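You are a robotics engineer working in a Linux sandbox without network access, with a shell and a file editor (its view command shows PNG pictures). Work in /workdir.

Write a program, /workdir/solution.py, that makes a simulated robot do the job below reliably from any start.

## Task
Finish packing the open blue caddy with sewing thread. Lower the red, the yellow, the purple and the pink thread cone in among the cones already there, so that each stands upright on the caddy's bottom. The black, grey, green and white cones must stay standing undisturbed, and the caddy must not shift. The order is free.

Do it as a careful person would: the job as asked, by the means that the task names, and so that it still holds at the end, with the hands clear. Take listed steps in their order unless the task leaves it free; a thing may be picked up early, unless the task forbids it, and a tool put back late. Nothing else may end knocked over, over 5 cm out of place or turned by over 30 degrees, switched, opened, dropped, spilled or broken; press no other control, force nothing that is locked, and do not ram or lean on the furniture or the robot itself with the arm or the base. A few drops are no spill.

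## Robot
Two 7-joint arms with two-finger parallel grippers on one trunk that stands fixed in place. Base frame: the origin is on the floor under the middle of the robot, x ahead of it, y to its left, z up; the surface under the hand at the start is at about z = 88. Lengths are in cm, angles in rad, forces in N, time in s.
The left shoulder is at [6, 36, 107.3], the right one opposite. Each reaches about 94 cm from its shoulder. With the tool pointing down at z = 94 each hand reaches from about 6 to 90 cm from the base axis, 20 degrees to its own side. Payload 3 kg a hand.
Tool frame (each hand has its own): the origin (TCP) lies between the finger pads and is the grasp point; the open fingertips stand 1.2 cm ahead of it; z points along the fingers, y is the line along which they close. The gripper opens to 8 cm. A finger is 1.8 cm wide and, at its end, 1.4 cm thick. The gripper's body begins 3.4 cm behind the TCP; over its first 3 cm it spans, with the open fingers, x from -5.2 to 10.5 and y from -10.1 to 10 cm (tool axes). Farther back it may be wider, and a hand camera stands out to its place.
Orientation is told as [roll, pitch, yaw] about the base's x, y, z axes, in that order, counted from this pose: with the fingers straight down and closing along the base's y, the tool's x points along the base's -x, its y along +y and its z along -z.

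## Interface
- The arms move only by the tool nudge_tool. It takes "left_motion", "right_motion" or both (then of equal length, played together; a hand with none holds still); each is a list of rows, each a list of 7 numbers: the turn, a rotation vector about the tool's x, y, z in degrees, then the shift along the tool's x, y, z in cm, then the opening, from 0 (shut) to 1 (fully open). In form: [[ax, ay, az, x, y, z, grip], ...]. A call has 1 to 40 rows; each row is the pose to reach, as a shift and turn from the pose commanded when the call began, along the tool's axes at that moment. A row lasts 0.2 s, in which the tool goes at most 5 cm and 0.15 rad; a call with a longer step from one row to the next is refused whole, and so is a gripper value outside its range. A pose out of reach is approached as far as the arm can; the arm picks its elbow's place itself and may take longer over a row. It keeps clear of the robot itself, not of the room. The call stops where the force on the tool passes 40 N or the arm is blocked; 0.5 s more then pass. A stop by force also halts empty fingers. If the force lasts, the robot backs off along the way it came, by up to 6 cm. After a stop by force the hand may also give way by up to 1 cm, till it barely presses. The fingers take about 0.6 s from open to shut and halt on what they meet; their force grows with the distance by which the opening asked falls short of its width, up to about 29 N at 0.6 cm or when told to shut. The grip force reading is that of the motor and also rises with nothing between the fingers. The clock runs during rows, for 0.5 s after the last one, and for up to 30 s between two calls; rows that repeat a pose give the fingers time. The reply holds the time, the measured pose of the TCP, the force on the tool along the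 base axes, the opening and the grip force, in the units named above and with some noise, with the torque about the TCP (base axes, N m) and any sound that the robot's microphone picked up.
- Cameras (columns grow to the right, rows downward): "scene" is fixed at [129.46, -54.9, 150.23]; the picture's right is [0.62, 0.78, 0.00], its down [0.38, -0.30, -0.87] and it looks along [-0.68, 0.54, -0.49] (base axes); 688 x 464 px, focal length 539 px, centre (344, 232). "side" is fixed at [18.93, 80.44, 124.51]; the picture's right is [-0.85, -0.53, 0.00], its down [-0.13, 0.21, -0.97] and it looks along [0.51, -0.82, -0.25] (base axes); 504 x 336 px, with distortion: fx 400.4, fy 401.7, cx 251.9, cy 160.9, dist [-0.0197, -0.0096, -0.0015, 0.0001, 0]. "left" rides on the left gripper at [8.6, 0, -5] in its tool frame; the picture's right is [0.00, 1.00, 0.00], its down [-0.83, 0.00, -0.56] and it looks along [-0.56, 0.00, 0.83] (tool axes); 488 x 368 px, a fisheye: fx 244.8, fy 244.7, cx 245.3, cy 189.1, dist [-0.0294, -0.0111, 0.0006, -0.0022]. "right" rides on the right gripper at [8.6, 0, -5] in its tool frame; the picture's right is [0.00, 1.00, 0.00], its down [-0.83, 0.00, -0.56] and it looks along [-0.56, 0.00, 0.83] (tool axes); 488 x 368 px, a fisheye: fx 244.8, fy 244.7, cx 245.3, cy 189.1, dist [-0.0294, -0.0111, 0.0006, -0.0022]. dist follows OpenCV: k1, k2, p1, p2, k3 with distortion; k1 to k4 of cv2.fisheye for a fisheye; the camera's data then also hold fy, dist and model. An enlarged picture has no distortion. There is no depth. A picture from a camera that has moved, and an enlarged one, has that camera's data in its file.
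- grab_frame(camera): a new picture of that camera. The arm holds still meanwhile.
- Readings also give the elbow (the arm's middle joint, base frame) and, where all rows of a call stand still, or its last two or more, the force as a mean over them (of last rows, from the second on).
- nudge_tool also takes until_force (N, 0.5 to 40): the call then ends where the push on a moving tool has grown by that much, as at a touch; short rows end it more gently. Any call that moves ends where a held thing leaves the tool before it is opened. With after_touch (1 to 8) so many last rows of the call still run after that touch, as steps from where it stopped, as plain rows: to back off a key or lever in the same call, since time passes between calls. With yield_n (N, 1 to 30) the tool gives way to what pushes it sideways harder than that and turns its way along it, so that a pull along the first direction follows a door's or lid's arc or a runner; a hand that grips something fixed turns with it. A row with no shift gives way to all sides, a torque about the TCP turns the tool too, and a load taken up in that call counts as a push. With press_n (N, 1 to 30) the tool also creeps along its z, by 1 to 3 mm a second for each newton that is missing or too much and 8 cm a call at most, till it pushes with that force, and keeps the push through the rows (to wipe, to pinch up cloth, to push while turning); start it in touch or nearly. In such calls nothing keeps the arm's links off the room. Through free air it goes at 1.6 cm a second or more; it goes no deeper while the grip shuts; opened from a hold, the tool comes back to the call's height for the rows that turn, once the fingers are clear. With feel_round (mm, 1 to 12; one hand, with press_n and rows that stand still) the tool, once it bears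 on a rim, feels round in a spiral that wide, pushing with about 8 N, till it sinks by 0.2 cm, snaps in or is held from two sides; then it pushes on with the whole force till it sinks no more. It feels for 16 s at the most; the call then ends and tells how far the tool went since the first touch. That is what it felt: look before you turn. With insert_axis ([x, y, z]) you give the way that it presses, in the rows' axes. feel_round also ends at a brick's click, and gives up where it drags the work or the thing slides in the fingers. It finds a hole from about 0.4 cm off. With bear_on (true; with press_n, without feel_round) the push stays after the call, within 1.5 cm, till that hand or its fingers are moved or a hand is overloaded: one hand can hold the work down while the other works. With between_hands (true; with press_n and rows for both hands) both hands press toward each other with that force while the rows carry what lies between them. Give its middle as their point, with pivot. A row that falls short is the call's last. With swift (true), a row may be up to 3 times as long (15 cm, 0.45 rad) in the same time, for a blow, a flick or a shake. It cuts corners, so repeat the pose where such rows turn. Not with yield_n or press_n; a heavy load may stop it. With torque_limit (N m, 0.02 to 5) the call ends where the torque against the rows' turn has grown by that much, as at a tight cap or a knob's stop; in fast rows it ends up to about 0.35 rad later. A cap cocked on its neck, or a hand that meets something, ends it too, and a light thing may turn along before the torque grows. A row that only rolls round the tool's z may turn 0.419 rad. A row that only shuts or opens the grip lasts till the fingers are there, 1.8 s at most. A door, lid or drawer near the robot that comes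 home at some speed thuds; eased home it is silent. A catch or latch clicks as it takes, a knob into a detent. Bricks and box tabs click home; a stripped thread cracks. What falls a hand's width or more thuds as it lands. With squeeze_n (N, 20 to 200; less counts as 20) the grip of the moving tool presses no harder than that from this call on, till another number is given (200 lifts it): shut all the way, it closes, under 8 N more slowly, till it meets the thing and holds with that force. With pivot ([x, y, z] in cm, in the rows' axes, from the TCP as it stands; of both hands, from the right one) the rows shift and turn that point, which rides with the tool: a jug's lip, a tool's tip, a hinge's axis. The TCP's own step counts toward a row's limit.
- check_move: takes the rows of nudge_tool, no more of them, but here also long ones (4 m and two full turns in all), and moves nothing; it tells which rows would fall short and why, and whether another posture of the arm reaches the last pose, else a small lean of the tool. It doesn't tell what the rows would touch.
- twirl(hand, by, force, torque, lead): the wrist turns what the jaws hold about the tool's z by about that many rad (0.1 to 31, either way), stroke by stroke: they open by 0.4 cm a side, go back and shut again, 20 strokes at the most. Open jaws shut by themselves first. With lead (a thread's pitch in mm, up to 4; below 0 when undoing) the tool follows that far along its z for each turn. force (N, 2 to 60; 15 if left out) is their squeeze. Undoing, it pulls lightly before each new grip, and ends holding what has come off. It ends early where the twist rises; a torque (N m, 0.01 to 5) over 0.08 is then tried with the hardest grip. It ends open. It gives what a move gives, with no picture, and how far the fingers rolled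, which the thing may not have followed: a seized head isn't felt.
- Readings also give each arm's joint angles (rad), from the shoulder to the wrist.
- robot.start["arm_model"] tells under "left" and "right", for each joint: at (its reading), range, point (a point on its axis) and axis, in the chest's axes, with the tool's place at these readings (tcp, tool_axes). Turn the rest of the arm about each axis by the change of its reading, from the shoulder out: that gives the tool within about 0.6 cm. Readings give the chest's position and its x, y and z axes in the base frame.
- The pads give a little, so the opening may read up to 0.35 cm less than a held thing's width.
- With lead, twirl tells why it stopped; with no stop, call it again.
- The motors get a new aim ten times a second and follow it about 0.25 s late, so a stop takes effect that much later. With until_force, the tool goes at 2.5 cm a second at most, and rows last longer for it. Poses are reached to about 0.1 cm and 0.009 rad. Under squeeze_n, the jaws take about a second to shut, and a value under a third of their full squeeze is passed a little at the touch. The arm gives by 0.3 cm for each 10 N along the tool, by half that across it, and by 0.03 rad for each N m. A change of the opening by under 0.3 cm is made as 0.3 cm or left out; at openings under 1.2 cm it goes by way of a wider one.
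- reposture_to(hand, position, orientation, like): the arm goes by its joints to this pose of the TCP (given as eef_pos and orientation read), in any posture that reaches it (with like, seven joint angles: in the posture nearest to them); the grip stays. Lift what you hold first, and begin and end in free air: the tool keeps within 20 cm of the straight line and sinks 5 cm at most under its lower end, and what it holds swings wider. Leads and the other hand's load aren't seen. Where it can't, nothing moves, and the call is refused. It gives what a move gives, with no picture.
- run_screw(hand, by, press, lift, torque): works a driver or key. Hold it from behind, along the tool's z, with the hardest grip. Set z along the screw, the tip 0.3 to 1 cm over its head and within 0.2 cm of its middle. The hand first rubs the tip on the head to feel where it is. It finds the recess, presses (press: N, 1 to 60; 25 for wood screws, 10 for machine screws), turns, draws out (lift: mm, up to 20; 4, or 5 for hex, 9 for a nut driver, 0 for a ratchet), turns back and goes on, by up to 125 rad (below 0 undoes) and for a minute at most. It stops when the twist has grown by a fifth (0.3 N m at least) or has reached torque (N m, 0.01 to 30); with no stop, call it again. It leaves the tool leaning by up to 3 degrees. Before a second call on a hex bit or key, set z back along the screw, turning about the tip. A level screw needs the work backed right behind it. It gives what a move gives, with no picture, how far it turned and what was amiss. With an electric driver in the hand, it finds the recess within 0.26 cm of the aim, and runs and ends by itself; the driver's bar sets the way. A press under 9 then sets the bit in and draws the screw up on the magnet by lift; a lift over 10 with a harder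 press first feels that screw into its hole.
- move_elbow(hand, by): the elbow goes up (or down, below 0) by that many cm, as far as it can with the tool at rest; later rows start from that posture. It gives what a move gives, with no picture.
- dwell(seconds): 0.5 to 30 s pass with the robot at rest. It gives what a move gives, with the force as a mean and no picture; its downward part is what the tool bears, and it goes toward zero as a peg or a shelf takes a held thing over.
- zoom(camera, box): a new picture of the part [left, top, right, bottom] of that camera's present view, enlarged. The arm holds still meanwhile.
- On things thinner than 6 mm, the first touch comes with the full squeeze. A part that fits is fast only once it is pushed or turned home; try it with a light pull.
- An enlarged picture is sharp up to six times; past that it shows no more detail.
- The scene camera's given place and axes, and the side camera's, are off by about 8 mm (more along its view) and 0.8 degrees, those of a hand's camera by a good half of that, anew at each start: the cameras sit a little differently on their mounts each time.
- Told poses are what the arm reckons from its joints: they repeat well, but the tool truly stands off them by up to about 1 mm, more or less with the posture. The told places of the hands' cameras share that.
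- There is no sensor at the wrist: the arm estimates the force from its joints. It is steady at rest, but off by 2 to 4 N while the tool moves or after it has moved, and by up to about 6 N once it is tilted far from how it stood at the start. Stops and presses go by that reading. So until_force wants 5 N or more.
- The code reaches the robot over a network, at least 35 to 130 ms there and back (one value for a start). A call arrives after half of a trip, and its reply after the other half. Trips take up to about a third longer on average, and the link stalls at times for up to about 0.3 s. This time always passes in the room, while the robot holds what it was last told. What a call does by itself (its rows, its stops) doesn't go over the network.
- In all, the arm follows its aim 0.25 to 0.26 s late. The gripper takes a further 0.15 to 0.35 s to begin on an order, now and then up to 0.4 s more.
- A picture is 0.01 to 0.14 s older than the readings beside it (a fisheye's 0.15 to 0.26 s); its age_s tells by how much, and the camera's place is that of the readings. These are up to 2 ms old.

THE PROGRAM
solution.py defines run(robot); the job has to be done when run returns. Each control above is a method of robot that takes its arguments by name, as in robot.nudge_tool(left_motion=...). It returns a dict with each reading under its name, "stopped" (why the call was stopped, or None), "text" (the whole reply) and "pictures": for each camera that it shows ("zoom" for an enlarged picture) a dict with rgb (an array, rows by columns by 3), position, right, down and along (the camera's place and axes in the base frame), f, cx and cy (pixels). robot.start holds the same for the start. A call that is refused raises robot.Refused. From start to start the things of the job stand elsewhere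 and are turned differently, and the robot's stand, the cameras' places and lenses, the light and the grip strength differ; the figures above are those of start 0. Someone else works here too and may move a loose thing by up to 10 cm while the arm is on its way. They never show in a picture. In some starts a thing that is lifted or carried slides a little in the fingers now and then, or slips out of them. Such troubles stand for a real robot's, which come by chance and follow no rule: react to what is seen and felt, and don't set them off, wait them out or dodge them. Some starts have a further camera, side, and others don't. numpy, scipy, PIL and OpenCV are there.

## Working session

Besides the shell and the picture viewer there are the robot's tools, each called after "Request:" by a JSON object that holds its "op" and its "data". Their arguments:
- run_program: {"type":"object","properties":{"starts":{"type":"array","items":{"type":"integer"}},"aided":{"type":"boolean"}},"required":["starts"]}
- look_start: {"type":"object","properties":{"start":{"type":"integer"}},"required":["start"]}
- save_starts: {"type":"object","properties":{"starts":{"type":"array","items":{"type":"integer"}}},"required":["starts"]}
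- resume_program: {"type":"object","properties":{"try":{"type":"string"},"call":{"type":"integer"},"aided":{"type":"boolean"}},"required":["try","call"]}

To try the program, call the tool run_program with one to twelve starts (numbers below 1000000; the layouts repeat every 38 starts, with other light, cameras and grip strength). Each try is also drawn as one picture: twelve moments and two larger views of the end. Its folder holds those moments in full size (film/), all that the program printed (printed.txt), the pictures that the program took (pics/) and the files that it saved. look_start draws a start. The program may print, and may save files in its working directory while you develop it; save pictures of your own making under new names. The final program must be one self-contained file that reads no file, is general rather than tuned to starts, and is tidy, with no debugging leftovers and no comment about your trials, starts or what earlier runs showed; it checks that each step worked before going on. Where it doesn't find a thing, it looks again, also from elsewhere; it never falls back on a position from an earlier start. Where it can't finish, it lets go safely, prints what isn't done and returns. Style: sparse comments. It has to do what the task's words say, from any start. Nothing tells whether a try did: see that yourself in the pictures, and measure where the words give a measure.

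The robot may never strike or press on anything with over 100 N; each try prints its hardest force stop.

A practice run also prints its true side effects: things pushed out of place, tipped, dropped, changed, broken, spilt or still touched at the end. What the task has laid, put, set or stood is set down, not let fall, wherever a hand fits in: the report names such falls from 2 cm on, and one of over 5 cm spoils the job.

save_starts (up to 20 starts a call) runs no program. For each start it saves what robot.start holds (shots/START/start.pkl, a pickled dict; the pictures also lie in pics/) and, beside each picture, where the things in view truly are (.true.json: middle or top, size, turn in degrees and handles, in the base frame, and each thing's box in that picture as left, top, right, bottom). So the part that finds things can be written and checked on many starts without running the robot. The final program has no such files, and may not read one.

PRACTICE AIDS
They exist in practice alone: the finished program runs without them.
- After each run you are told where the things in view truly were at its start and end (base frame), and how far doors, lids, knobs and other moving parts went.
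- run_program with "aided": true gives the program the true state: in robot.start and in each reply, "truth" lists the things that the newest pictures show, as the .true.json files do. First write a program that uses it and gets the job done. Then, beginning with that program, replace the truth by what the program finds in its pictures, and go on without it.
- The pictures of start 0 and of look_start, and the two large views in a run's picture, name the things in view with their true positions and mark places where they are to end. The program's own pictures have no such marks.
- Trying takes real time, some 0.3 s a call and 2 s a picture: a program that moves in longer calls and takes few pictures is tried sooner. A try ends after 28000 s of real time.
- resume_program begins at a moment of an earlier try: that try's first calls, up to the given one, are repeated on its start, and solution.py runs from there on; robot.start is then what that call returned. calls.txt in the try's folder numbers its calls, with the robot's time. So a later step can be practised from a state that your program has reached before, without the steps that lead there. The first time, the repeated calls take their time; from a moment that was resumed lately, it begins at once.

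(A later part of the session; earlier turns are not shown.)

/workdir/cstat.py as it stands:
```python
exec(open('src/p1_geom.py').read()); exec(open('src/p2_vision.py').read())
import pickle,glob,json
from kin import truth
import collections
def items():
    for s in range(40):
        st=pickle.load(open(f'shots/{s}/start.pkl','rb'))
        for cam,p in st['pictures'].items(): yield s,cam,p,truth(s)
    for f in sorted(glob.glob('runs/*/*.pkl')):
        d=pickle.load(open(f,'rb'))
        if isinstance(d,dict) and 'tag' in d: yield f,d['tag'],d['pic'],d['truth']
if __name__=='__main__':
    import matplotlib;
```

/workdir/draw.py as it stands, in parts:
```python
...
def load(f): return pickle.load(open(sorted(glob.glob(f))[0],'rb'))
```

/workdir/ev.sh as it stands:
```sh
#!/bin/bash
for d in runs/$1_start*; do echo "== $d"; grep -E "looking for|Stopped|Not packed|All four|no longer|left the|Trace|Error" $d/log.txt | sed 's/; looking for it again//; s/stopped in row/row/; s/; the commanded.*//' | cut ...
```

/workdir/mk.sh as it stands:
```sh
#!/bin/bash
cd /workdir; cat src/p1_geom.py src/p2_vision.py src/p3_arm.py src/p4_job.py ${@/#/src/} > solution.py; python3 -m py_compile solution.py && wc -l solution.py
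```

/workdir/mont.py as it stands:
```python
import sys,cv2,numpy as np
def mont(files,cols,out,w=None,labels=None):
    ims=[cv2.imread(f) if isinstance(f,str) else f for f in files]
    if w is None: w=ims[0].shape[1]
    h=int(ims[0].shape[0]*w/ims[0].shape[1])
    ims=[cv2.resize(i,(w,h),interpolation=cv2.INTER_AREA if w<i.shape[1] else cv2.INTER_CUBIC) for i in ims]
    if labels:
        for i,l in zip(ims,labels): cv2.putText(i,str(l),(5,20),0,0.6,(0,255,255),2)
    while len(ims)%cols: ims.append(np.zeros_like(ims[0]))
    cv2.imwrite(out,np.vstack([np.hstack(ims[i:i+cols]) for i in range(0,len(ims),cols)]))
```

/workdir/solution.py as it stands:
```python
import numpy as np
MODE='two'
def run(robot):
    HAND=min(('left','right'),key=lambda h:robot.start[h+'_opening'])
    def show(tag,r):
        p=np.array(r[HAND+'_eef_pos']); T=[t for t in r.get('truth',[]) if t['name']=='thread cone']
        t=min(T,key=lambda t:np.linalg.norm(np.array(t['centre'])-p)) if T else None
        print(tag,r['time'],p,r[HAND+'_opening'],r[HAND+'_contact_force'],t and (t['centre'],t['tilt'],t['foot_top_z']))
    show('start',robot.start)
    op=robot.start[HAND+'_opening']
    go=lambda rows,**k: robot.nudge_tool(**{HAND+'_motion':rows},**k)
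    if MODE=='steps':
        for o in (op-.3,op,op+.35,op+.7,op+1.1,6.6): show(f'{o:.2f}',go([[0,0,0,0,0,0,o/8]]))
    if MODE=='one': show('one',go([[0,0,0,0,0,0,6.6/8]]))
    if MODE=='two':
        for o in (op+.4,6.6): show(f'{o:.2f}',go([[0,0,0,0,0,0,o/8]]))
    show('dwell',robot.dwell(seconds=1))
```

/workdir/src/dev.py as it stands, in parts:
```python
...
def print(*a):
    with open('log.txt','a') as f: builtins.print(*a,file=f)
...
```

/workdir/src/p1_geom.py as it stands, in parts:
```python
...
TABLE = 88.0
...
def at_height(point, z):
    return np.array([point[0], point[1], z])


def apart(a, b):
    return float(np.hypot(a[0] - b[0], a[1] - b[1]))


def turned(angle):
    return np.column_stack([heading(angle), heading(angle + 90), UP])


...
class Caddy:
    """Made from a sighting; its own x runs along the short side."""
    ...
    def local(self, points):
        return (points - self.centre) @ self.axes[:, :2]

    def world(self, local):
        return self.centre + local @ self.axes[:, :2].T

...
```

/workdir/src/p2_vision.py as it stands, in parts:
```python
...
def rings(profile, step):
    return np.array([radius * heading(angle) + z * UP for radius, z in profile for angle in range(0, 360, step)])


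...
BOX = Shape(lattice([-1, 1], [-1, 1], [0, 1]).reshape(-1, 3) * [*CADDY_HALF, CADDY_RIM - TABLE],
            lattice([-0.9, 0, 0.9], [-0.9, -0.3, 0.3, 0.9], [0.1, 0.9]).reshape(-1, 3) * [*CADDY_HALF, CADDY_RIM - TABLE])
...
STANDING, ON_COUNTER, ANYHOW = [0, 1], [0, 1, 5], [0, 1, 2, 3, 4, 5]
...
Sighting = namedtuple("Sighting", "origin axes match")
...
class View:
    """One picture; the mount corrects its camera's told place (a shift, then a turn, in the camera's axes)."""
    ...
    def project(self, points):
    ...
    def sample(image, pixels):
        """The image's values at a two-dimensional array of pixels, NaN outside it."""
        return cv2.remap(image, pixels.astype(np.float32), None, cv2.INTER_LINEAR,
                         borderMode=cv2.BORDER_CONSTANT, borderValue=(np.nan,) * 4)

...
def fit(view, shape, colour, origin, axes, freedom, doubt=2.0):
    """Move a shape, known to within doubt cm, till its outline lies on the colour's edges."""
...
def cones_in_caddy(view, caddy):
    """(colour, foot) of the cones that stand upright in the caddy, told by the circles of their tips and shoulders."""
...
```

```bash
cd /workdir && cat src/p3_arm.py src/p4_job.py && cat dev.py && cat ev.sh
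```

```text
# ---------------------------------------------------------------- the arms

class Arm:
    def __init__(self, robot, hand):
        self.robot, self.hand = robot, hand
        self.reply = robot.start
        self.grip = min(1.0, self.opening / FULL_OPENING)
        self.aim_point, self.aim_axes = self.point, self.axes
        _, pitch, yaw = np.degrees(robot.start[hand + "_orientation"])
        self.yaw, self.lean = yaw, -pitch

    @property
    def point(self):
        return np.array(self.reply[self.hand + "_eef_pos"], float)

    @property
    def axes(self):
        return Rotation.from_euler("xyz", self.reply[self.hand + "_orientation"]).as_matrix() @ tool_axes(0, 0)

    @property
    def opening(self):
        return self.reply[self.hand + "_opening"]

    def motion(self, poses):
        return {self.hand + "_motion": [
            [*Rotation.from_matrix(self.aim_axes.T @ axes).as_rotvec(degrees=True).tolist(),
             *((point - self.aim_point) @ self.aim_axes).tolist(), self.grip] for point, axes in poses]}

    def reaches(self, plan, foot):
        """Whether the joints allow the plan's way from here, above the cone at foot."""
        poses = []
        for spot, stance in ((foot, plan.pick), (plan.goal, plan.place)):
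            axes = tool_axes(stance.yaw, plan.lean)
            above = within_reach(self.hand, at_height(spot, CARRY), axes)
            poses += [(above, axes), (spot + (CONE_HEIGHT - plan.depth) * UP, axes), (above, axes)]
        return "fall short" not in self.robot.check_move(**self.motion(poses))["text"]

    def play(self, poses, **options):
        """Run through (point, axes) poses; returns why the call was stopped, or None."""
        self.reply = self.robot.nudge_tool(**self.motion(poses), **options)
        point, axes = poses[-1]
        # Rows count from the commanded pose, which the readings only scatter about.
        trust = 1.0 if self.reply["stopped"] or np.linalg.norm(self.point - point) > 0.5 else 0.25
        self.aim_point = point + trust * (self.point - point)
        self.aim_axes = Rotation.from_rotvec(trust * Rotation.from_matrix(self.axes @ axes.T).as_rotvec()).as_matrix() @ axes
        if trust == 1.0:
            yaw = bearing(self.axes[:, 1]) - 90
            self.yaw += (yaw - self.yaw + 180) % 360 - 180
            self.lean = float(np.degrees(np.arctan2(self.axes[:, 2] @ heading(yaw), -self.axes[2, 2])))
        return self.reply["stopped"]

    def move(self, point, yaw=None, lean=None, step=3.5, **options):
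        """Go straight to a pose, easing in and out, at no more than step cm a row."""
        begin = np.r_[self.aim_point, self.yaw, self.lean]
        end = np.r_[point, self.yaw if yaw is None else yaw, self.lean if lean is None else lean]
        turn = np.linalg.norm((end - begin)[3:])
        count = int(np.ceil(max(np.linalg.norm((end - begin)[:3]) / step, turn / 7.0))) + 2
        if count > 36 or turn > 160:
            middle = (begin + end) / 2
            return (self.move(middle[:3], *middle[3:], step, **options)
                    or self.move(end[:3], *end[3:], step, **options))
        pace = np.minimum(np.minimum(np.arange(count), np.arange(count)[::-1]) + 1, 3)
        poses = []
        for state in begin + np.outer(np.cumsum(pace) / pace.sum(), end - begin):
            axes = tool_axes(*state[3:])
            poses.append((within_reach(self.hand, state[:3], axes), axes))
        self.yaw, self.lean = end[3:]
        return self.play(poses + poses[-1:], **options)

    def set_opening(self, opening):
        self.grip = float(opening / FULL_OPENING)
        return self.play([(self.aim_point, self.aim_axes)])

    def rise(self, z=CARRY, step=2.5):
        return self.move(at_height(self.aim_point, z), step=step) if self.aim_point[2] < z - 0.3 else None


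# ---------------------------------------------------------------- the job

class Setback(Exception):
    """A step failed with the hand empty; the job goes on from a new look."""


class Impasse(Exception):
    """The job cannot go on."""


# Poses of the left hand (x, y, yaw, lean), mirrored for the right. The first is where it waits.
LOOKOUTS = [(52, 42, -18, 12), (66, 42, 12, 10), (50, 18, -10, -12), (48, 50, 20, -10), (68, 20, -20, 10)]
LOOKOUT_HEIGHT = TABLE + 36


class Job:
    def __init__(self, robot):
        self.robot = robot
        self.arms = {hand: Arm(robot, hand) for hand in SIDE}
        self.mounts = {hand: np.zeros(6) for hand in SIDE}
        self.at_work = set(SIDE)
        self.bench = Bench(None, [], {})
        self.spots, self.banned = [], set()
        self.seen_packed, self.undisturbed = [], True

    # ------------------------------------------------------------ getting about

    def look(self, arm):
        return View(self.robot.grab_frame(camera=arm.hand)["pictures"][arm.hand], self.mounts[arm.hand])

    def go_to_lookout(self, arm, x, y, yaw, lean):
        arm.rise()
        arm.move(np.array([x, SIDE[arm.hand] * y, LOOKOUT_HEIGHT]), SIDE[arm.hand] * yaw, lean)

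    def park(self, but=None):
        for hand in sorted(self.at_work - {but}):
            self.go_to_lookout(self.arms[hand], *LOOKOUTS[0])
        self.at_work &= {but}

    def take_turn(self, hand):
        """The hand's arm, raised and open, with the other one out of its way."""
        self.park(but=hand)
        self.at_work.add(hand)
        arm = self.arms[hand]
        arm.rise()
        if arm.grip < 1:
            arm.set_opening(FULL_OPENING)
        return arm

    def look_at(self, hand, spot, turn=165, lean=-30, back=0):
        """A view of a spot, by default from straight above it."""
        arm = self.take_turn(hand)
        yaw = bearing(spot - SHOULDER[hand]) - SIDE[hand] * turn
        camera = at_height(spot, LOOKOUT_HEIGHT - 2 * (back > 0)) - back * heading(yaw)
        arm.move(camera - tool_axes(yaw, lean) @ HAND_CAMERA, yaw, lean)
        return self.look(arm)

    def look_into_caddy(self, first="left"):
        for hand in sorted(SIDE, key=lambda hand: hand != first):
            yield self.look_at(hand, self.bench.caddy.centre)
            yield self.look_at(hand, self.bench.caddy.centre, 140, -25, 3)

    def look_around(self, first):
        """Ever new views of the counter, beginning with the given hand's side."""
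        for hand in sorted(SIDE, key=lambda hand: hand != first):
            for lookout in LOOKOUTS:
                arm = self.take_turn(hand)
                self.go_to_lookout(arm, *lookout)
                yield self.look(arm)
        for camera in ("scene", "side"):
            if camera in self.robot.start["pictures"]:
                yield View(self.robot.grab_frame(camera=camera)["pictures"][camera])

    # ------------------------------------------------------------ finding things

    def survey(self):
        """Map the counter and learn how the hands' cameras sit on their mounts."""
        self.park()
        views = [(hand, self.look(arm)) for hand, arm in self.arms.items()]
        self.spots = [spot for hand, view in views for spot in bare_spots(view, hand)]
        box = self.find_caddy([view for _, view in views])
        overhead = []
        for hand in sorted(SIDE, key=lambda hand: hand not in self.at_work):
            overhead.append(self.look_at(hand, box.origin))
            views.append((hand, overhead[-1]))
            views += [(hand, self.look_at(hand, box.origin, turn, 0, 14)) for turn in (85, 0)]
        things, rough = {"blue": box}, Caddy(box)
        for colour in LOOSE:
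            sightings = [(seen.match / np.linalg.norm(seen.origin - view.position), seen)
                         for _, view in views for seen in standing_cones(view, colour, rough)]
            if sightings:
                things[colour] = max(sightings, key=lambda pair: pair[0])[1]
        self.mounts = calibrate(views, things)
        self.bench = Bench(Caddy(things.pop("blue")), [], {colour: seen.origin for colour, seen in things.items()})
        for view in chain(overhead, self.look_into_caddy()):
            contents = self.contents(view)
            self.bench.fixed = [foot for colour, foot in contents if colour not in LOOSE]
            if len(self.bench.fixed) == FIXED_COUNT:
                break
        else:
            raise Impasse("the cones that belong in the caddy are not all seen standing")
        self.note(contents)
        for colour in LOOSE:
            if colour not in self.bench.cones:
                self.find_cone(colour, self.look_around("left"))

    def find_caddy(self, views):
        turns = [turned(angle) for angle in range(0, 180, 30)]
        for view in chain(views, self.look_around("left")):
            for seen in search(view, BOX, "blue", TABLE, turns, ON_COUNTER)[:1]:
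                if seen.match < 0.25 or max(apart(seen.origin, shoulder) for shoulder in SHOULDER.values()) > 105:
                    continue
                above = self.look_at(nearer_hand(seen.origin), seen.origin)
                for box in search(above, BOX, "blue", TABLE, turns, ON_COUNTER)[:1]:
                    free = fit(above, BOX, "blue", box.origin, box.axes, ANYHOW)
                    if free.match > 0.65 and abs(free.origin[2] - TABLE) < 3:
                        return box
        raise Impasse("the caddy was not found")

    def find_cone(self, colour, views):
        for view in views:
            for seen in standing_cones(view, colour, self.bench.caddy):
                if all(apart(seen.origin, foot) > 4 for foot in self.bench.feet(without=colour)):
                    self.bench.cones[colour] = seen.origin
                    return True
        return False

    def contents(self, view):
        """The cones in the caddy. Placing them by its rim in the same picture cancels the camera's error."""
        caddy = self.bench.caddy
        box = fit(view, BOX, "blue", at_height(caddy.centre, TABLE), caddy.axes, ON_COUNTER, 1.0)
        pictured = Caddy(box) if box.match > 0.5 else caddy
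        return [(colour, caddy.world(pictured.local(foot))) for colour, foot in cones_in_caddy(view, pictured)]

    def note(self, contents):
        packed = {colour: foot for colour, foot in contents if colour in LOOSE}
        self.bench.cones.update(packed)
        self.seen_packed = list(packed)
        self.undisturbed = all(any(apart(foot, seen) < 1 for _, seen in contents) for foot in self.bench.fixed)

    def inspect(self, hand, expected):
        """Look into the caddy, from more sides if need be, for the expected cones and those known to be there."""
        expected = {*expected, *filter(self.bench.packed, LOOSE)}
        for view in self.look_into_caddy(hand):
            self.note(self.contents(view))
            if self.undisturbed and expected <= set(self.seen_packed):
                break

    def trace(self, hand, colour):
        """See where a cone has got to: first where it should be, then everywhere."""
        last = self.bench.cones.pop(colour)
        if self.bench.caddy.holds(last) or not self.find_cone(colour, [self.look_at(hand, last)]):
            self.inspect(hand, [colour])
        if colour not in self.bench.cones:
            self.find_cone(colour, self.look_around(hand))

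    # ------------------------------------------------------------ moving a cone

    def grasp(self, arm, plan):
        """Come down round the cone in stages, with a look after each, and shut the fingers."""
        foot, yaw = self.bench.cones[plan.colour], plan.pick.yaw
        grasp_height = foot[2] + CONE_HEIGHT - plan.depth
        clear = CADDY_FLOOR + CONE_HEIGHT + 1.0 + hand_extent(tool_axes(yaw, plan.lean), -UP)
        if arm.move(at_height(foot, CARRY + 1), yaw, plan.lean) or not arm.reaches(plan, foot):
            self.banned.add((plan.hand, plan.colour, plan.lean))
            raise Setback("the arm cannot take that posture")
        if plan.pick.opening < FULL_OPENING:
            arm.set_opening(plan.pick.opening)
        for height in np.linspace(clear, grasp_height, 4):
            if arm.move(at_height(foot, height), step=2, until_force=10 if height == clear else 8):
                raise Setback("the hand met something on its way down")
            seen = fit(self.look(arm), THREAD, plan.colour, foot, UPRIGHT, STANDING, 1.5)
            if seen.match < 0.45 or apart(seen.origin, foot) > 0.9:
                raise Setback("the cone is not where it was")
            foot = self.bench.cones[plan.colour] = seen.origin
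        arm.move(at_height(foot, grasp_height), step=0.5)
        arm.set_opening(0)
        if not 3.6 < arm.opening < 5.6:
            arm.set_opening(plan.pick.opening)
            raise Setback("the fingers did not close on the thread")

    def carry(self, arm, plan, point, yaw=None, **options):
        stopped = arm.move(point, yaw, **options)
        if "left the tool" in (stopped or "") or not 1.8 < arm.opening < 5.7:
            self.bench.cones[plan.colour] = at_height(arm.point, TABLE)
            arm.set_opening(max(arm.opening, RELEASE_OPENING))
            self.robot.dwell(seconds=1.5)
            raise Setback("the cone slipped out")
        return stopped

    def hang(self, arm, plan):
        """Where the held cone would stand, from the grasp point, and by how much it is tilted."""
        drop = (CONE_HEIGHT - plan.depth) * UP
        seen = fit(self.look(arm), THREAD, plan.colour, arm.point - drop, UPRIGHT, ANYHOW[:5], 1.5)
        if seen.match < 0.45:
            return -drop, 0.0
        aside = at_height(seen.origin + 4 * seen.axes[:, 2] - arm.point, 0)
        aside = unit(aside) * max(0, np.linalg.norm(aside) - 0.2)
        return at_height(aside, seen.origin[2] - arm.point[2]), float(np.degrees(np.arccos(seen.axes[2, 2])))

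    def set_down(self, arm, plan, goal, stance, most_tilt):
        """Take the held cone over the goal, lower it till it stands and let go. False if it cannot stand there."""
        self.carry(arm, plan, at_height(arm.aim_point, CARRY), step=1.5)
        offset, tilt = self.hang(arm, plan)
        height = max(CARRY, CADDY_FLOOR + CONE_HEIGHT + 2.3 - offset[2])
        if tilt > most_tilt:
            return False
        self.carry(arm, plan, at_height(arm.aim_point, height), step=1.5)
        self.carry(arm, plan, at_height(goal, height), stance.yaw, step=2.5)
        offset, tilt = self.hang(arm, plan)
        rest, opening = goal - offset, arm.opening
        if tilt > most_tilt:
            return False
        self.carry(arm, plan, at_height(rest, height), step=1)
        for _ in range(3):
            if not self.carry(arm, plan, rest + 2 * UP, step=1, until_force=10):
                break
        for _ in range(3):
            if arm.point[2] > rest[2] + 4:
                break
            self.carry(arm, plan, rest - UP, step=0.25, until_force=6)
            slide = max(0, opening - arm.opening) / TAPER
            if arm.point[2] < rest[2] + slide + 0.7:
                arm.set_opening(stance.opening)
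                arm.rise(step=1.5)
                self.bench.cones[plan.colour] = goal
                return True
        return False

    def transfer(self, plan):
        arm = self.take_turn(plan.hand)
        self.grasp(arm, plan)
        if not self.set_down(arm, plan, plan.goal, plan.place, most_tilt=7):
            if not self.set_down(arm, plan, self.bench.cones[plan.colour], plan.pick, most_tilt=180):
                raise Impasse("a cone could not be set down")
            raise Setback("the cone had to be put back")

    # ------------------------------------------------------------ the whole

    def pack(self):
        self.survey()
        plans = []
        for _ in range(MOST_MOVES):
            todo = [colour for colour in self.bench.cones if not self.bench.packed(colour)]
            if not todo:
                break
            plans = plan_job(self.bench, todo, self.spots, self.banned, plans)
            plan = next((plan for plan in plans if plan.pick), None)
            if not plan:
                raise Impasse("no grasp fits")
            try:
                self.transfer(plan)
            except Setback as setback:
                print(f"{plan.colour}: {setback}; looking for it again")
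            self.trace(plan.hand, plan.colour)

    def stand_clear(self):
        for arm in self.arms.values():
            if arm.grip == 0:
                arm.move(at_height(arm.aim_point, TABLE + 8), step=0.4, until_force=8)
                arm.set_opening(RELEASE_OPENING)
        self.park()


def run(robot):
    job = Job(robot)
    for step in (job.pack, job.stand_clear):
        try:
            step()
        except (Impasse, robot.Refused) as reason:
            print(f"Stopped: {reason}")
    left_out = [colour for colour in LOOSE if colour not in job.seen_packed]
    print(f"Not packed: {', '.join(left_out)}" if left_out else "All four cones stand in the caddy.")
    if not job.undisturbed:
        print("One of the cones that were in the caddy is no longer seen in its place.")cat: dev.py: No such file or directory
```

```bash
cd /workdir && cat src/p1_geom.py; cat src/dev.py; cat ev.sh; ls runs | tail -20
```

```text
"""Stand the four loose thread cones in the blue caddy. Lengths in cm, angles in degrees."""
from collections import namedtuple
from functools import lru_cache
from itertools import chain

import cv2
import numpy as np
from scipy import ndimage
from scipy.optimize import least_squares, minimize
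from scipy.spatial.transform import Rotation

LOOSE = ("red", "yellow", "purple", "pink")
FIXED_COUNT = 4
MOST_MOVES = 16
UP, UPRIGHT = np.array([0.0, 0.0, 1.0]), np.eye(3)

TABLE = 88.0
CONE_HEIGHT, CONE_RADIUS, CORE_RADIUS = 11.5, 3.2, 1.15
TAPER = 0.2
CADDY_HALF = np.array([11.0, 15.0])
CADDY_WALL, CADDY_RIM, CADDY_FLOOR = 0.3, TABLE + 10.0, TABLE + 0.4
CARRY = TABLE + 23.5

SIDE = {"left": 1, "right": -1}
SHOULDER = {hand: np.array([6.0, 36.0 * side, 107.3]) for hand, side in SIDE.items()}
ARM_LENGTH, WRIST_BACK, WRIST_OFFSET = 71.3, 20.7, 8.8
FULL_OPENING, NARROW_OPENING, RELEASE_OPENING = 8.0, 6.6, 5.7
HAND_CAMERA = np.array([8.6, 0.0, -5.0])
MIN_CLEARANCE = 0.2

# A positive lean points the fingers along the yaw direction, which lowers the hand's camera.
Plan = namedtuple("Plan", "score hand colour goal lean depth pick place", defaults=(None,) * 4)
Stance = namedtuple("Stance", "score yaw opening")


# ---------------------------------------------------------------- geometry

def unit(v):
    return v / (np.linalg.norm(v, axis=-1, keepdims=True) + 1e-12)


def heading(angle):
    return np.array([np.cos(np.radians(angle)), np.sin(np.radians(angle)), 0.0])


def bearing(v):
    return float(np.degrees(np.arctan2(v[1], v[0])))


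def at_height(point, z):
    return np.array([point[0], point[1], z])


def apart(a, b):
    return float(np.hypot(a[0] - b[0], a[1] - b[1]))


def turned(angle):
    return np.column_stack([heading(angle), heading(angle + 90), UP])


def tool_axes(yaw, lean):
    ahead, c, s = heading(yaw), np.cos(np.radians(lean)), np.sin(np.radians(lean))
    return np.column_stack([-c * ahead - s * UP, heading(yaw + 90), s * ahead - c * UP])


def wrist_centre(hand, point, axes):
    flange = point - WRIST_BACK * axes[:, 2]
    back = SHOULDER[hand] - flange
    return flange + WRIST_OFFSET * unit(back - (back @ axes[:, 2]) * axes[:, 2])


def overreach(hand, point, axes):
    return np.linalg.norm(wrist_centre(hand, point, axes) - SHOULDER[hand]) - ARM_LENGTH


def within_reach(hand, point, axes):
    """The point, drawn in toward the shoulder as far as the arm's length demands."""
    for _ in range(8):
        excess = overreach(hand, point, axes)
        if excess < 0.01:
            break
        point = point + excess * unit(at_height(SHOULDER[hand] - point, 0))
    return point


@lru_cache
def hand_shape(opening):
    """Spheres (x, y, z, radius) in tool axes that cover the hand."""
    across = np.linspace(-10.1, 10.1, 27)
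    spheres = [(x, y, -3.4, 0) for x in (-1.7, -0.6, 0.6, 1.7) for y in across]
    spheres += [(s * x, y, z, 0) for s in (-1, 1) for y in across
                for x, z in ((2.1, -5), (2.5, -7), (3.0, -9), (3.7, -11))]
    spheres += [(x, y, z, 0) for x in (-5.2, -3.6) for y in np.linspace(-2, 2, 6) for z in (-4.1, -6.2, -8.4)]
    spheres += [(x, s * (opening / 2 + y), z, 0) for x in (-0.9, 0, 0.9) for s in (-1, 1)
                for y, z in ((0, 1.2), (1.4, 1.2), (1.4, -0.7), (2.0, -1.5), (2.6, -2.4))]
    spheres += [(9.3, 0, -6, 2.1), (6.5, 0, -8, 0.8), (4.5, 0, -9, 0.8), (0, 0, -15, 4.6), (0, 0, -21, 5.2)]
    return np.array(spheres, float)


FOOT_RING = np.array([CONE_RADIUS * heading(a) for a in range(0, 360, 10)])


def hand_extent(axes, direction):
    """How far the open hand stands out from its grasp point in a direction."""
    shape = hand_shape(FULL_OPENING)[:-2]
    return float((shape @ np.r_[direction @ axes, 1]).max())


def arm_spheres(hand, point, axes, opening):
    shape = hand_shape(opening)
    wrist = wrist_centre(hand, point, axes)
    forearm = wrist + np.arange(0, 31, 6)[:, None] * unit(SHOULDER[hand] - wrist)
    return np.vstack([point + shape[:, :3] @ axes.T, forearm]), np.r_[shape[:, 3], np.full(len(forearm), 6.2)]


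def cone_distance(points, feet):
    x, y, z = points.T[:, None] - feet.T[:, :, None]
    r = np.sqrt(x * x + y * y)
    side = r - np.minimum(CONE_RADIUS, 3.4 - 0.116 * z)
    thread = np.maximum(np.maximum(side, 0.52 * (r - 2.24) + 0.855 * (z - 10.0)), z - 10.55)
    return np.minimum(thread, np.maximum(r - 1.3, z - CONE_HEIGHT))


class Caddy:
    """Made from a sighting; its own x runs along the short side."""

    def __init__(self, seen):
        self.centre, self.axes = at_height(seen.origin, CADDY_FLOOR), seen.axes

    def local(self, points):
        return (points - self.centre) @ self.axes[:, :2]

    def world(self, local):
        return self.centre + local @ self.axes[:, :2].T

    def outside(self, points):
        """Level distance from the outer faces, negative within."""
        d = np.abs(self.local(points)) - CADDY_HALF
        return np.linalg.norm(np.maximum(d, 0), axis=-1) + np.minimum(d.max(axis=-1), 0)

    def holds(self, foot):
        return self.outside(foot) < 0

    def distance(self, points):
        aside = np.abs(self.outside(points) + CADDY_WALL / 2) - CADDY_WALL / 2
        return np.maximum(aside, points[:, 2] - CADDY_RIM)


class Bench:
    """What is known of the things on the counter; cones are kept by the middle of their foot."""

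    def __init__(self, caddy, fixed, cones):
        self.caddy, self.fixed, self.cones = caddy, fixed, cones

    def after(self, colour, foot):
        return Bench(self.caddy, self.fixed, {**self.cones, colour: foot})

    def feet(self, without=None):
        return self.fixed + [foot for colour, foot in self.cones.items() if colour != without]

    def packed(self, colour):
        return colour in self.cones and self.caddy.holds(self.cones[colour])

    def clearance(self, points, radii, without):
        """Least distance of the spheres from the caddy and the other cones; more than 1.5 cm is as good as 1.5."""
        low = points[:, 2] - radii < CADDY_FLOOR + CONE_HEIGHT + 1.5
        points, feet = points[low], np.array(self.feet(without))
        distances = np.minimum(cone_distance(points, feet).min(axis=0), self.caddy.distance(points))
        return float((distances - radii[low]).min(initial=1.5))

    def back_edge(self):
        """Unmapped things may stand farther back than the things of the job."""
        wall = self.caddy.centre[0] + np.abs(self.caddy.axes[0, :2]) @ CADDY_HALF
        return max([wall] + [foot[0] + CONE_RADIUS for foot in self.feet()]) + 2.0


# ---------------------------------------------------------------- planning

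def nearer_hand(point):
    return min(SIDE, key=lambda hand: apart(point, SHOULDER[hand]))


def lay_out(bench, hands, reach_scale):
    """A place in the caddy for each of these hands: wide gaps all round, but not too far to reach."""
    caddy = bench.caddy
    taken = caddy.local(np.array([foot for foot in bench.feet() if caddy.holds(foot)]).reshape(-1, 3))
    shoulders = caddy.local(np.array([SHOULDER[hand] for hand in hands]))
    room = CADDY_HALF - CADDY_WALL - CONE_RADIUS
    pairs = np.triu_indices(len(hands), 1)

    def cost(values):
        spots = values.reshape(-1, 2)
        to_taken = np.linalg.norm(spots[:, None] - taken, axis=2).ravel()
        mutual = np.linalg.norm(spots[pairs[0]] - spots[pairs[1]], axis=1)
        gaps = np.r_[(room - np.abs(spots)).ravel(), np.r_[to_taken, mutual] - 2 * CONE_RADIUS]
        stretch = np.linalg.norm(spots - shoulders, axis=1)
        return np.logaddexp.reduce(np.r_[-gaps / 0.3, (stretch - reach_scale) / 1.5])

    guesses = np.random.default_rng(0).uniform(-1, 1, (24, len(hands), 2)) * room * 0.8
    best = min((minimize(cost, guess.ravel()) for guess in guesses), key=lambda result: result.fun)
    return [caddy.world(spot) for spot in best.x.reshape(-1, 2)]


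def column_clearance(bench, hand, colour, foot, axes, depth, opening):
    """Least clearance of arm and cone between the carrying height and the cone standing at foot."""
    grasp = foot + (CONE_HEIGHT - depth) * UP
    if overreach(hand, grasp, axes) > 0:
        return -np.inf
    least = np.inf
    for z in np.linspace(grasp[2], CARRY, 7 if overreach(hand, at_height(grasp, CARRY), axes) > 0 else 1):
        point = within_reach(hand, at_height(grasp, z), axes)
        points, radii = arm_spheres(hand, point, axes, opening)
        points, radii = np.vstack([points, point - grasp + foot + FOOT_RING]), np.r_[radii, np.zeros(len(FOOT_RING))]
        least = min(least, bench.clearance(points, radii, colour))
        if least < MIN_CLEARANCE:
            break
    return least


def best_stance(bench, hand, colour, foot, lean, depth, openings):
    """The best way to turn and open the hand about a cone that stands at foot, or None."""
    outward = bearing(foot - SHOULDER[hand])
    if abs(lean) <= 5:
        turns = range(-90, 181, 15)
    else:
        turns = range(-40, 41, 10) if lean > 0 else range(140, 196, 10)
    stances = []
    for turn in turns:
        yaw = outward - SIDE[hand] * turn
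        axes = tool_axes(yaw, lean)
        for opening in openings:
            clearance = column_clearance(bench, hand, colour, foot, axes, depth, opening)
            if clearance >= MIN_CLEARANCE:
                overhang = max(0, foot[0] + hand_extent(axes, heading(0)) - bench.back_edge())
                cost = 2 * np.exp(-clearance / 0.5) + 0.002 * abs(turn - 180 * (lean < 0))
                stances.append(Stance(-cost - 0.15 * (overhang + openings[0] - opening), yaw, opening))
            if not -1 < clearance < 1.2:
                break
    return max(stances, default=None)


def plan_move(bench, hand, colour, goal, banned):
    """The best single grasp that takes a cone to the goal. The lean stays, so the cone stays upright."""
    best = Plan(-5.0, hand, colour, goal)
    for lean in sorted(range(-50, 56, 5), key=abs):
        for depth in (2.4, 1.8):
            own = 0.5 * depth - 0.012 * abs(lean) - 0.15 * (lean < 0)
            if own < best.score or (hand, colour, lean) in banned:
                continue
            place = best_stance(bench, hand, colour, goal, lean, depth, (NARROW_OPENING, RELEASE_OPENING))
            pick = place and best_stance(bench, hand, colour, bench.cones[colour], lean, depth,
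                                         (FULL_OPENING, NARROW_OPENING))
            if pick and own + pick.score + place.score > best.score:
                best = Plan(own + pick.score + place.score, hand, colour, goal, lean, depth, pick, place)
    return best


def total_score(plans):
    return sum(plan.score - max(0, -plan.score) for plan in plans)


def plan_filling(bench, todo, places, banned):
    """The best moves that fill the (hand, place) pairs in their order."""
    if not places:
        return []
    (hand, goal), *later = places
    return max(([plan_move(bench, hand, colour, goal, banned)]
                + plan_filling(bench.after(colour, goal), [other for other in todo if other != colour], later, banned)
                for colour in todo if nearer_hand(bench.cones[colour]) == hand), key=total_score)


def shifted(bench, plans, banned, rng):
    """The same moves with some of their goals a little elsewhere."""
    for plan in plans:
        goal = plan.goal + at_height(rng.normal(0, 0.45, 2), 0) * (rng.random() < 0.5)
        yield plan_move(bench, plan.hand, plan.colour, goal, banned)
        bench = bench.after(plan.colour, goal)


def plan_relay(bench, plan, spots, banned):
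    """For a plan that no single grasp can carry out: a move to a bare spot from which one can, or None."""
    ways = [[plan_move(bench, plan.hand, plan.colour, spot, banned),
             plan_move(bench.after(plan.colour, spot), nearer_hand(spot), plan.colour, plan.goal, banned)]
            for spot in spots]
    return max((way for way in ways if way[0].pick and way[1].pick), key=total_score, default=[None])[0]


def plan_job(bench, todo, spots, banned, earlier):
    """Moves that fill the caddy from the far end. Where room is tight, more ways are tried and then refined."""
    def roomy(plans):
        return min(plan.score for plan in plans) > -0.2

    hands = [nearer_hand(bench.cones[colour]) for colour in todo]
    ways = []
    for reach_scale in (95, 93):
        places = sorted(zip(hands, lay_out(bench, hands, reach_scale)),
                        key=lambda pair: -apart(pair[1], SHOULDER[pair[0]]))
        ways.append(plan_filling(bench, todo, places, banned))
        if roomy(ways[-1]):
            return ways[-1]
    places = [(plan.hand, plan.goal) for plan in earlier if plan.colour in todo and bench.caddy.holds(plan.goal)]
    if sorted(hand for hand, _ in places) == sorted(hands):
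        ways.append(plan_filling(bench, todo, places, banned))
    best, rng = max(ways, key=total_score), np.random.default_rng(0)
    for plan in best:
        relay = None if plan.pick else plan_relay(bench, plan, spots, banned)
        if relay:
            return [relay]
    for _ in range(20 * len(todo)):
        if not roomy(best):
            best = max(best, list(shifted(bench, best, banned, rng)), key=total_score)
    return best


# ---- development wrapper
import builtins, pickle, time as _t
def print(*a):
    with open('log.txt','a') as f: builtins.print(*a,file=f)
np.set_printoptions(suppress=True,precision=2,linewidth=200)
_run=run; _N=[0]
def _wrap(cls,name,after):
    f=getattr(cls,name)
    def g(self,*a,**k):
        r=f(self,*a,**k); after(self,r,*a,**k); return r
    setattr(cls,name,g)
def _cone(reply,p):
    T=[t for t in reply.get('truth',[]) if t['name']=='thread cone']
    if not T: return ''
    t=min(T,key=lambda t:apart(t['centre'],p)); return f"rel{np.array(t['centre'])-p} cone{t['centre']} tilt{t['tilt']}"
def _look(self,arm):
    r=self.robot.grab_frame(camera=arm.hand); _N[0]+=1
    import inspect as I
    tag=I.stack()[1].function+'_'+I.stack()[2].function
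    pickle.dump(dict(pic=r['pictures'][arm.hand],truth=r.get('truth',[]),hand=arm.hand,tag=tag,point=arm.point,axes=arm.axes,opening=arm.opening,mount=self.mounts[arm.hand]),open(f"{_N[0]:03d}_{tag.replace('<','').replace('>','')}.pkl",'wb'))
    print(f'   look {_N[0]} {tag}')
    return View(r['pictures'][arm.hand],self.mounts[arm.hand])
Job.look=_look
_wrap(Arm,'play',lambda s,r,poses,**k: print(f"  {s.reply['time']:.1f} {s.hand[0]} tcp{s.point} err{np.linalg.norm(s.point-poses[-1][0]):.2f} y{s.yaw:.0f} l{s.lean:.0f} op{s.opening} f{s.reply[s.hand+'_contact_force']} {_cone(s.reply,s.point) if s.point[2]<116 else ''} {(r or '')[:90]}"))
_wrap(Job,'hang',lambda s,r,*a: print('   HANG',r[0],round(r[1],1)))
_wrap(Job,'note',lambda s,r,c: print('   INSPECT',s.undisturbed,[(a,b[:2]) for a,b in c]))
_wrap(Job,'survey',lambda s,r: print('   SURVEY',s.mounts,s.bench.caddy.centre,bearing(s.bench.caddy.axes[:,0]),s.bench.fixed,s.bench.cones))
_pn=plan_job
def plan_job(*a):
    W=_pn(*a); p=W[0]; print('PLAN',p.hand,p.colour,a[0].cones[p.colour],p.goal,f'score{p.score:.2f} lean{p.lean} depth{p.depth}',p.pick and (round(p.pick.yaw),p.pick.opening,round(p.place.yaw),p.place.opening)); return W
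_fit=fit
def fit(*a):
    import inspect as I
    r=_fit(*a); c=I.currentframe().f_back.f_code.co_name
    if c in('grasp','hang','contents','find_caddy'): print(f'   fit {c} {a[2]} {r.origin} moved{apart(r.origin,a[3]):.2f} m{r.match:.2f}')
    return r
def run(robot):
    cm=robot.check_move
    def check(**k):
        r=cm(**k); print('   CHECK',r['text'][:400].replace('\n',' ')); return r
    try: robot.check_move=check
    except Exception as e: print(e)
    _run(robot)
#!/bin/bash
for d in runs/$1_start*; do echo "== $d"; grep -E "looking for|Stopped|Not packed|All four|no longer|left the|Trace|Error" $d/log.txt | sed 's/; looking for it again//; s/stopped in row/row/; s/; the commanded.*//' | cut -c1-${2:-200} | uniq -c; done
010_start46
010_start47
010_start48
010_start50
011_start41
011_start52
011_start53
011_start54
011_start55
011_start56
011_start57
011_start59
011_start60
011_start61
011_start62
011_start63
012_start61
013_start61
014_start61
015_start52
```

View /workdir/start0/pics/000_scene.png

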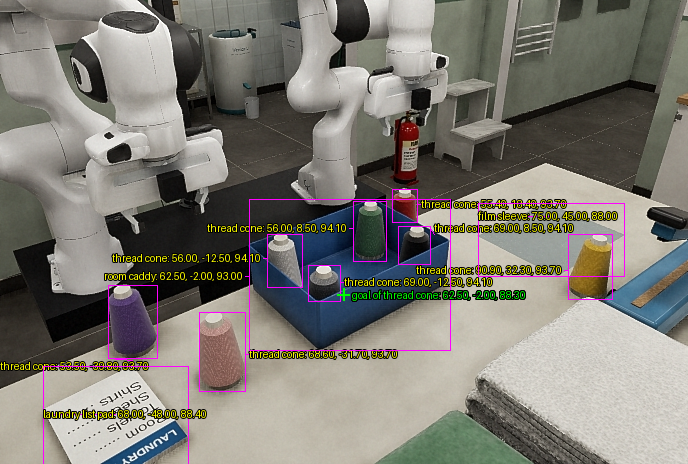

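```bash
cd /workdir && cat t3.py; cat draw.py; ls runs/011_start53 | head -40; python3 -c "
import pickle,glob
d=pickle.load(open(sorted(glob.glob('runs/011_start53/*look_into*pkl'))[0],'rb'))
for t in d['truth']: print(t)
"
```

```text
from draw import *
import collections
R=collections.defaultdict(list); P=[]
for f in sorted(glob.glob('runs/01*/*inspect*.pkl')+glob.glob('runs/009*/*inspect*.pkl')):
    d=pickle.load(open(f,'rb'))
    T=[t for t in d['truth'] if t['name']=='thread cone']
    C=[t for t in d['truth'] if t['name']=='room caddy'][0]
    c=C.get('top',C.get('centre'))
    v=View(d['pic'],d['mount'])
    caddy=Caddy(c[0],c[1],0)
    box=fit(v,BOX,'blue',at_height(caddy.centre,TABLE),turned(0),ON_COUNTER,1.0)
    pictured=Caddy(*box.origin[:2],bearing(box.axes[:,0]))
    for foot,p in cones_in_caddy([v],pictured,9):
        foot2=caddy.world(pictured.local(foot),CADDY_FLOOR)
        i=min(range(len(T)),key=lambda i:apart(T[i]['centre'],foot2)); e=apart(T[i]['centre'],foot2)
        P.append((e<1,p,e))
        if e<1 and len(T)==8:
            rgb=np.nanmedian(v.sample(v.rgb,v.project(foot+rings([(1.8,10.3)],20))[None])[0],axis=0)
            h=cv2.cvtColor(rgb[None,None].astype(np.float32),cv2.COLOR_RGB2HSV)[0,0]
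            R[i].append([*(rgb/rgb.max()),(h[0]+180)%360-180,h[1],p,e])
P=np.array(P)
print('true',np.percentile(P[P[:,0]>0,1],[0,1,5,50]),'err',np.percentile(P[P[:,0]>0,2],[50,90,100]),'false',np.percentile(P[P[:,0]==0,1],[50,95,100]))
for k in sorted(R): print(k,len(R[k]),np.min(R[k],axis=0),np.median(R[k],axis=0),np.max(R[k],axis=0))
from cstat import *
from mont import mont
np.set_printoptions(precision=2,suppress=True,linewidth=200)
def turn(a): return Rotation.from_euler('z',a,degrees=True).as_matrix()
COL=dict(red=(0,0,255),yellow=(0,255,255),purple=(255,0,160),pink=(200,160,255),blue=(255,120,0))
def masks(v):
    im=(np.clip(v.rgb,0,255)[...,::-1].mean(2,keepdims=True)*np.ones(3)*.5).astype(np.uint8)
    for c,b in COL.items(): im[v.mask(c)>0]=b
    return im
def pic(v,k=1): return cv2.resize(np.clip(v.rgb,0,255)[...,::-1].astype(np.uint8),None,fx=k,fy=k,interpolation=cv2.INTER_CUBIC)
def over(im,v,shape,col,s,k=1):
    _,px,_=v.outline(s.origin+shape.hull@s.axes.T)
    cv2.polylines(im,[np.round(((px+.5)*k-.5)*16).astype(np.int32)],True,(0,255,0),1,cv2.LINE_AA,4)
    for p in v.edges(shape,col,s.origin,s.axes,3).pixels: cv2.circle(im,tuple(np.round((p+.5)*k-.5).astype(int).tolist()),1,(255,255,0),-1)
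    return im
def load(f): return pickle.load(open(sorted(glob.glob(f))[0],'rb'))
001_survey_g.pkl
002_survey_g.pkl
003_look_at_find_caddy.pkl
004_look_at_survey.pkl
005_look_at_survey.pkl
006_look_at_survey.pkl
007_look_at_survey.pkl
008_look_at_survey.pkl
009_look_at_survey.pkl
010_grasp_transfer.pkl
011_look_at_trace.pkl
012_grasp_transfer.pkl
013_grasp_transfer.pkl
014_grasp_transfer.pkl
015_grasp_transfer.pkl
016_hang_g.pkl
017_hang_g.pkl
018_look_at_look_into_caddy.pkl
019_grasp_transfer.pkl
020_grasp_transfer.pkl
021_grasp_transfer.pkl
022_grasp_transfer.pkl
023_hang_g.pkl
024_hang_g.pkl
025_hang_g.pkl
026_hang_g.pkl
027_look_at_trace.pkl
028_grasp_transfer.pkl
029_grasp_transfer.pkl
030_grasp_transfer.pkl
031_grasp_transfer.pkl
032_hang_g.pkl
033_hang_g.pkl
034_hang_g.pkl
035_hang_g.pkl
036_look_at_trace.pkl
037_grasp_transfer.pkl
038_grasp_transfer.pkl
039_grasp_transfer.pkl
040_grasp_transfer.pkl
{'name': 'thread cone', 'centre': [59.3, 18.7, 93.7], 'size': [6.0, 6.0, 11.5], 'yaw': 13.0, 'tilt': 0, 'foot_top_z': [88.0, 99.5]}
{'name': 'room caddy', 'top': [64.4, -2.0, 88.3], 'size': [28.4, 20.4], 'yaw': -90.0}
{'name': 'thread cone', 'centre': [89.6, 34.4, 93.7], 'size': [6.0, 6.0, 11.5], 'yaw': 120.0, 'tilt': 0, 'foot_top_z': [88.0, 99.5]}
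{'name': 'thread cone', 'centre': [59.7, -27.8, 93.7], 'size': [6.0, 6.0, 11.5], 'yaw': 19.0, 'tilt': 0, 'foot_top_z': [88.0, 99.5]}
{'name': 'thread cone', 'centre': [70.3, -2.1, 94.1], 'size': [6.0, 6.0, 11.5], 'yaw': 28.0, 'tilt': 0, 'foot_top_z': [88.4, 99.9]}
{'name': 'thread cone', 'centre': [70.9, 8.5, 94.1], 'size': [6.0, 6.0, 11.5], 'yaw': 180.0, 'tilt': 0, 'foot_top_z': [88.4, 99.9]}
{'name': 'thread cone', 'centre': [70.9, -12.5, 94.1], 'size': [6.0, 6.0, 11.5], 'yaw': 180.0, 'tilt': 0, 'foot_top_z': [88.4, 99.9]}
{'name': 'thread cone', 'centre': [57.9, 8.5, 94.1], 'size': [6.0, 6.0, 11.5], 'yaw': 180.0, 'tilt': 0, 'foot_top_z': [88.4, 99.9]}
{'name': 'thread cone', 'centre': [57.9, -12.5, 94.1], 'size': [6.0, 6.0, 11.5], 'yaw': 180.0, 'tilt': 0, 'foot_top_z': [88.4, 99.9]}
{'name': 'room caddy', 'centre': [64.4, -2.0, 93.0], 'size': [30.0, 22.0, 10.0], 'yaw': -90.0, 'tilt': 0, 'foot_top_z': [88.0, 98.0]}
{'name': 'film sleeve', 'centre': [75.0, 45.0, 88.0], 'corners': [[65.0, 32.0, 88.0], [85.0, 32.0, 88.0], [85.0, 58.0, 88.0], [65.0, 58.0, 88.0]], 'top_z': 88.0, 'own_corners': [[85.0, 58.0, 88.0], [65.0, 58.0, 88.0], [65.0, 32.0, 88.0], [85.0, 32.0, 88.0]], 'lies_open': 1.0}
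```

```bash
cd /workdir && ./mk.sh && cat cstat.py | head -20 && cat > t11.py <<'E'
from draw import *
import collections
R=collections.defaultdict(list)
names=['red','yellow','purple','pink','f1','f2','f3','f4']
out=[]
for f in sorted(glob.glob('runs/0*/*inspect*.pkl')+glob.glob('runs/0*/*look_into*.pkl')+glob.glob('runs/01*/004_look_at_survey.pkl')+glob.glob('runs/01*/007_look_at_survey.pkl')):
    d=pickle.load(open(f,'rb'))
    if 'mount' not in d: continue
    T=[t for t in d['truth'] if t['name']=='thread cone']
    C=[t for t in d['truth'] if t['name']=='room caddy']
    if not C: continue
    C=C[0]
    c=np.array(C.get('top',C.get('centre')))
    v=View(d['pic'],d['mount'])
    caddy=Caddy(Sighting(c,turned(C['yaw']+90),1))
    box=fit(v,BOX,'blue',at_height(caddy.centre,TABLE),caddy.axes,ON_COUNTER,1.0)
    pictured=Caddy(box)
    for col,foot in cones_in_caddy(v,pictured):
        foot2=caddy.world(pictured.local(foot))
        i=min(range(len(T)),key=lambda i:apart(T[i]['centre'],foot2)); e=apart(T[i]['centre'],foot2)
        k=i-len(T)
        name=names[k] if (k>=-4 or len(T)==8) else '?'+col
        sh=np.nanmedian(v.sample(v.rgb,v.project(foot+rings([(1.8,10.3)],20))[None])[0],axis=0)
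        tip=np.nanmedian(v.sample(v.rgb,v.project(foot+rings([(0.9,11.5)],20))[None])[0],axis=0)
        out.append((f,name,col,e,sh,tip))
pickle.dump(out,open('shoulders.pk','wb'))
print(len(out))
E
time python3 t11.py && python3 - <<'E'
import pickle,collections,numpy as np
np.set_printoptions(precision=2,suppress=True,linewidth=200)
o=pickle.load(open('/workdir/shoulders.pk','rb'))
R=collections.defaultdict(list)
for f,n,c,e,sh,tip in o:
    if e>1: print('false',f,c,e); continue
    R[n.lstrip('?')].append(np.r_[sh/tip.mean(),(sh-sh.mean())/tip.mean(),(sh/tip-(sh/tip).mean()),tip.mean()])
for k in R:
    a=np.array(R[k]); print(k,len(a)); print('  ',a.min(0)); print('  ',np.median(a,0)); print('  ',a.max(0))
E
```

```text
922 solution.py
exec(open('src/p1_geom.py').read()); exec(open('src/p2_vision.py').read())
import pickle,glob,json
from kin import truth
import collections
def items():
    for s in range(40):
        st=pickle.load(open(f'shots/{s}/start.pkl','rb'))
        for cam,p in st['pictures'].items(): yield s,cam,p,truth(s)
    for f in sorted(glob.glob('runs/*/*.pkl')):
        d=pickle.load(open(f,'rb'))
        if isinstance(d,dict) and 'tag' in d: yield f,d['tag'],d['pic'],d['truth']
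if __name__=='__main__':
    import matplotlib; 
727
false runs/010_start41/007_look_at_survey.pkl green 1.1800423721205673
false runs/010_start41/007_look_at_survey.pkl black to white 1.1101801655586814
false runs/010_start42/007_look_at_survey.pkl black to white 1.4603081866510037
false runs/010_start42/007_look_at_survey.pkl black to white 1.3152946437965913
false runs/010_start48/004_look_at_survey.pkl green 1.2806248474866109
false runs/010_start48/004_look_at_survey.pkl black to white 1.159741350474372
false runs/011_start41/007_look_at_survey.pkl green 1.0977249200049628
false runs/011_start56/004_look_at_survey.pkl green 1.0977249200049741
false runs/011_start56/004_look_at_survey.pkl black to white 1.1101801655586827
false runs/011_start56/007_look_at_survey.pkl black to white 1.0000000000000058
false runs/011_start60/007_look_at_survey.pkl black to white 1.0124228365658374
false runs/011_start62/004_look_at_survey.pkl black to white 1.0000000000000226
false runs/011_start63/004_look_at_survey.pkl green 1.5116216457830656
false runs/011_start63/004_look_at_survey.pkl black to white 1.4080127840328323
f2 126
   [  0.46   0.48   0.51  -0.03  -0.01  -0.    -0.03  -0.01  -0.02 166.9 ]
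   [  0.56   0.57   0.6   -0.02  -0.01   0.02  -0.01  -0.01   0.01 223.42]
   [  0.63   0.65   0.68   0.01  -0.     0.04   0.02   0.     0.04 254.59]
f3 124
   [  0.32   0.46   0.37  -0.09   0.06  -0.04  -0.08   0.06  -0.05 142.82]
   [  0.4    0.54   0.44  -0.07   0.08  -0.02  -0.06   0.09  -0.02 212.97]
   [  0.47   0.64   0.52  -0.04   0.1    0.    -0.03   0.1   -0.   254.48]
f4 127
   [  0.83   0.84   0.85  -0.02  -0.01   0.    -0.01  -0.02  -0.02 169.12]
   [  0.91   0.92   0.94  -0.01  -0.01   0.02  -0.    -0.     0.01 220.37]
   [  0.96   0.97   0.98  -0.     0.     0.03   0.03   0.     0.02 254.88]
f1 125
   [  0.17   0.17   0.18  -0.01  -0.01  -0.01  -0.01  -0.01  -0.01 170.31]
   [  0.24   0.23   0.24  -0.    -0.     0.01  -0.    -0.     0.   228.68]
   [  0.29   0.29   0.31   0.01   0.     0.02   0.02   0.     0.02 254.56]
purple 60
   [  0.35   0.28   0.51  -0.04  -0.13   0.12  -0.03  -0.13   0.1  179.59]
   [  0.42   0.33   0.58  -0.03  -0.11   0.14  -0.02  -0.11   0.13 230.18]
   [  0.51   0.41   0.68  -0.01  -0.1    0.16   0.01  -0.1    0.15 254.98]
red 64
   [  0.59   0.17   0.17   0.27  -0.16  -0.17   0.27  -0.16  -0.19 177.05]
   [  0.67   0.24   0.23   0.29  -0.14  -0.15   0.3   -0.15  -0.15 230.5 ]
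   [  0.75   0.27   0.26   0.33  -0.13  -0.13   0.35  -0.13  -0.14 254.89]
pink 49
   [  0.79   0.64   0.64   0.06  -0.06  -0.05   0.07  -0.06  -0.08 187.8 ]
   [  0.84   0.72   0.73   0.08  -0.04  -0.04   0.09  -0.04  -0.05 229.39]
   [  0.89   0.77   0.78   0.1   -0.04  -0.02   0.12  -0.03  -0.03 255.06]
yellow 38
   [  0.77   0.64   0.24   0.2    0.09  -0.33   0.2    0.08  -0.35 174.27]
   [  0.84   0.74   0.31   0.21   0.11  -0.32   0.22   0.11  -0.32 222.62]
   [  0.88   0.8    0.36   0.23   0.12  -0.3    0.24   0.12  -0.3  254.76]
real	0m56.546s
user	0m37.586s
sys	0m6.567s
```

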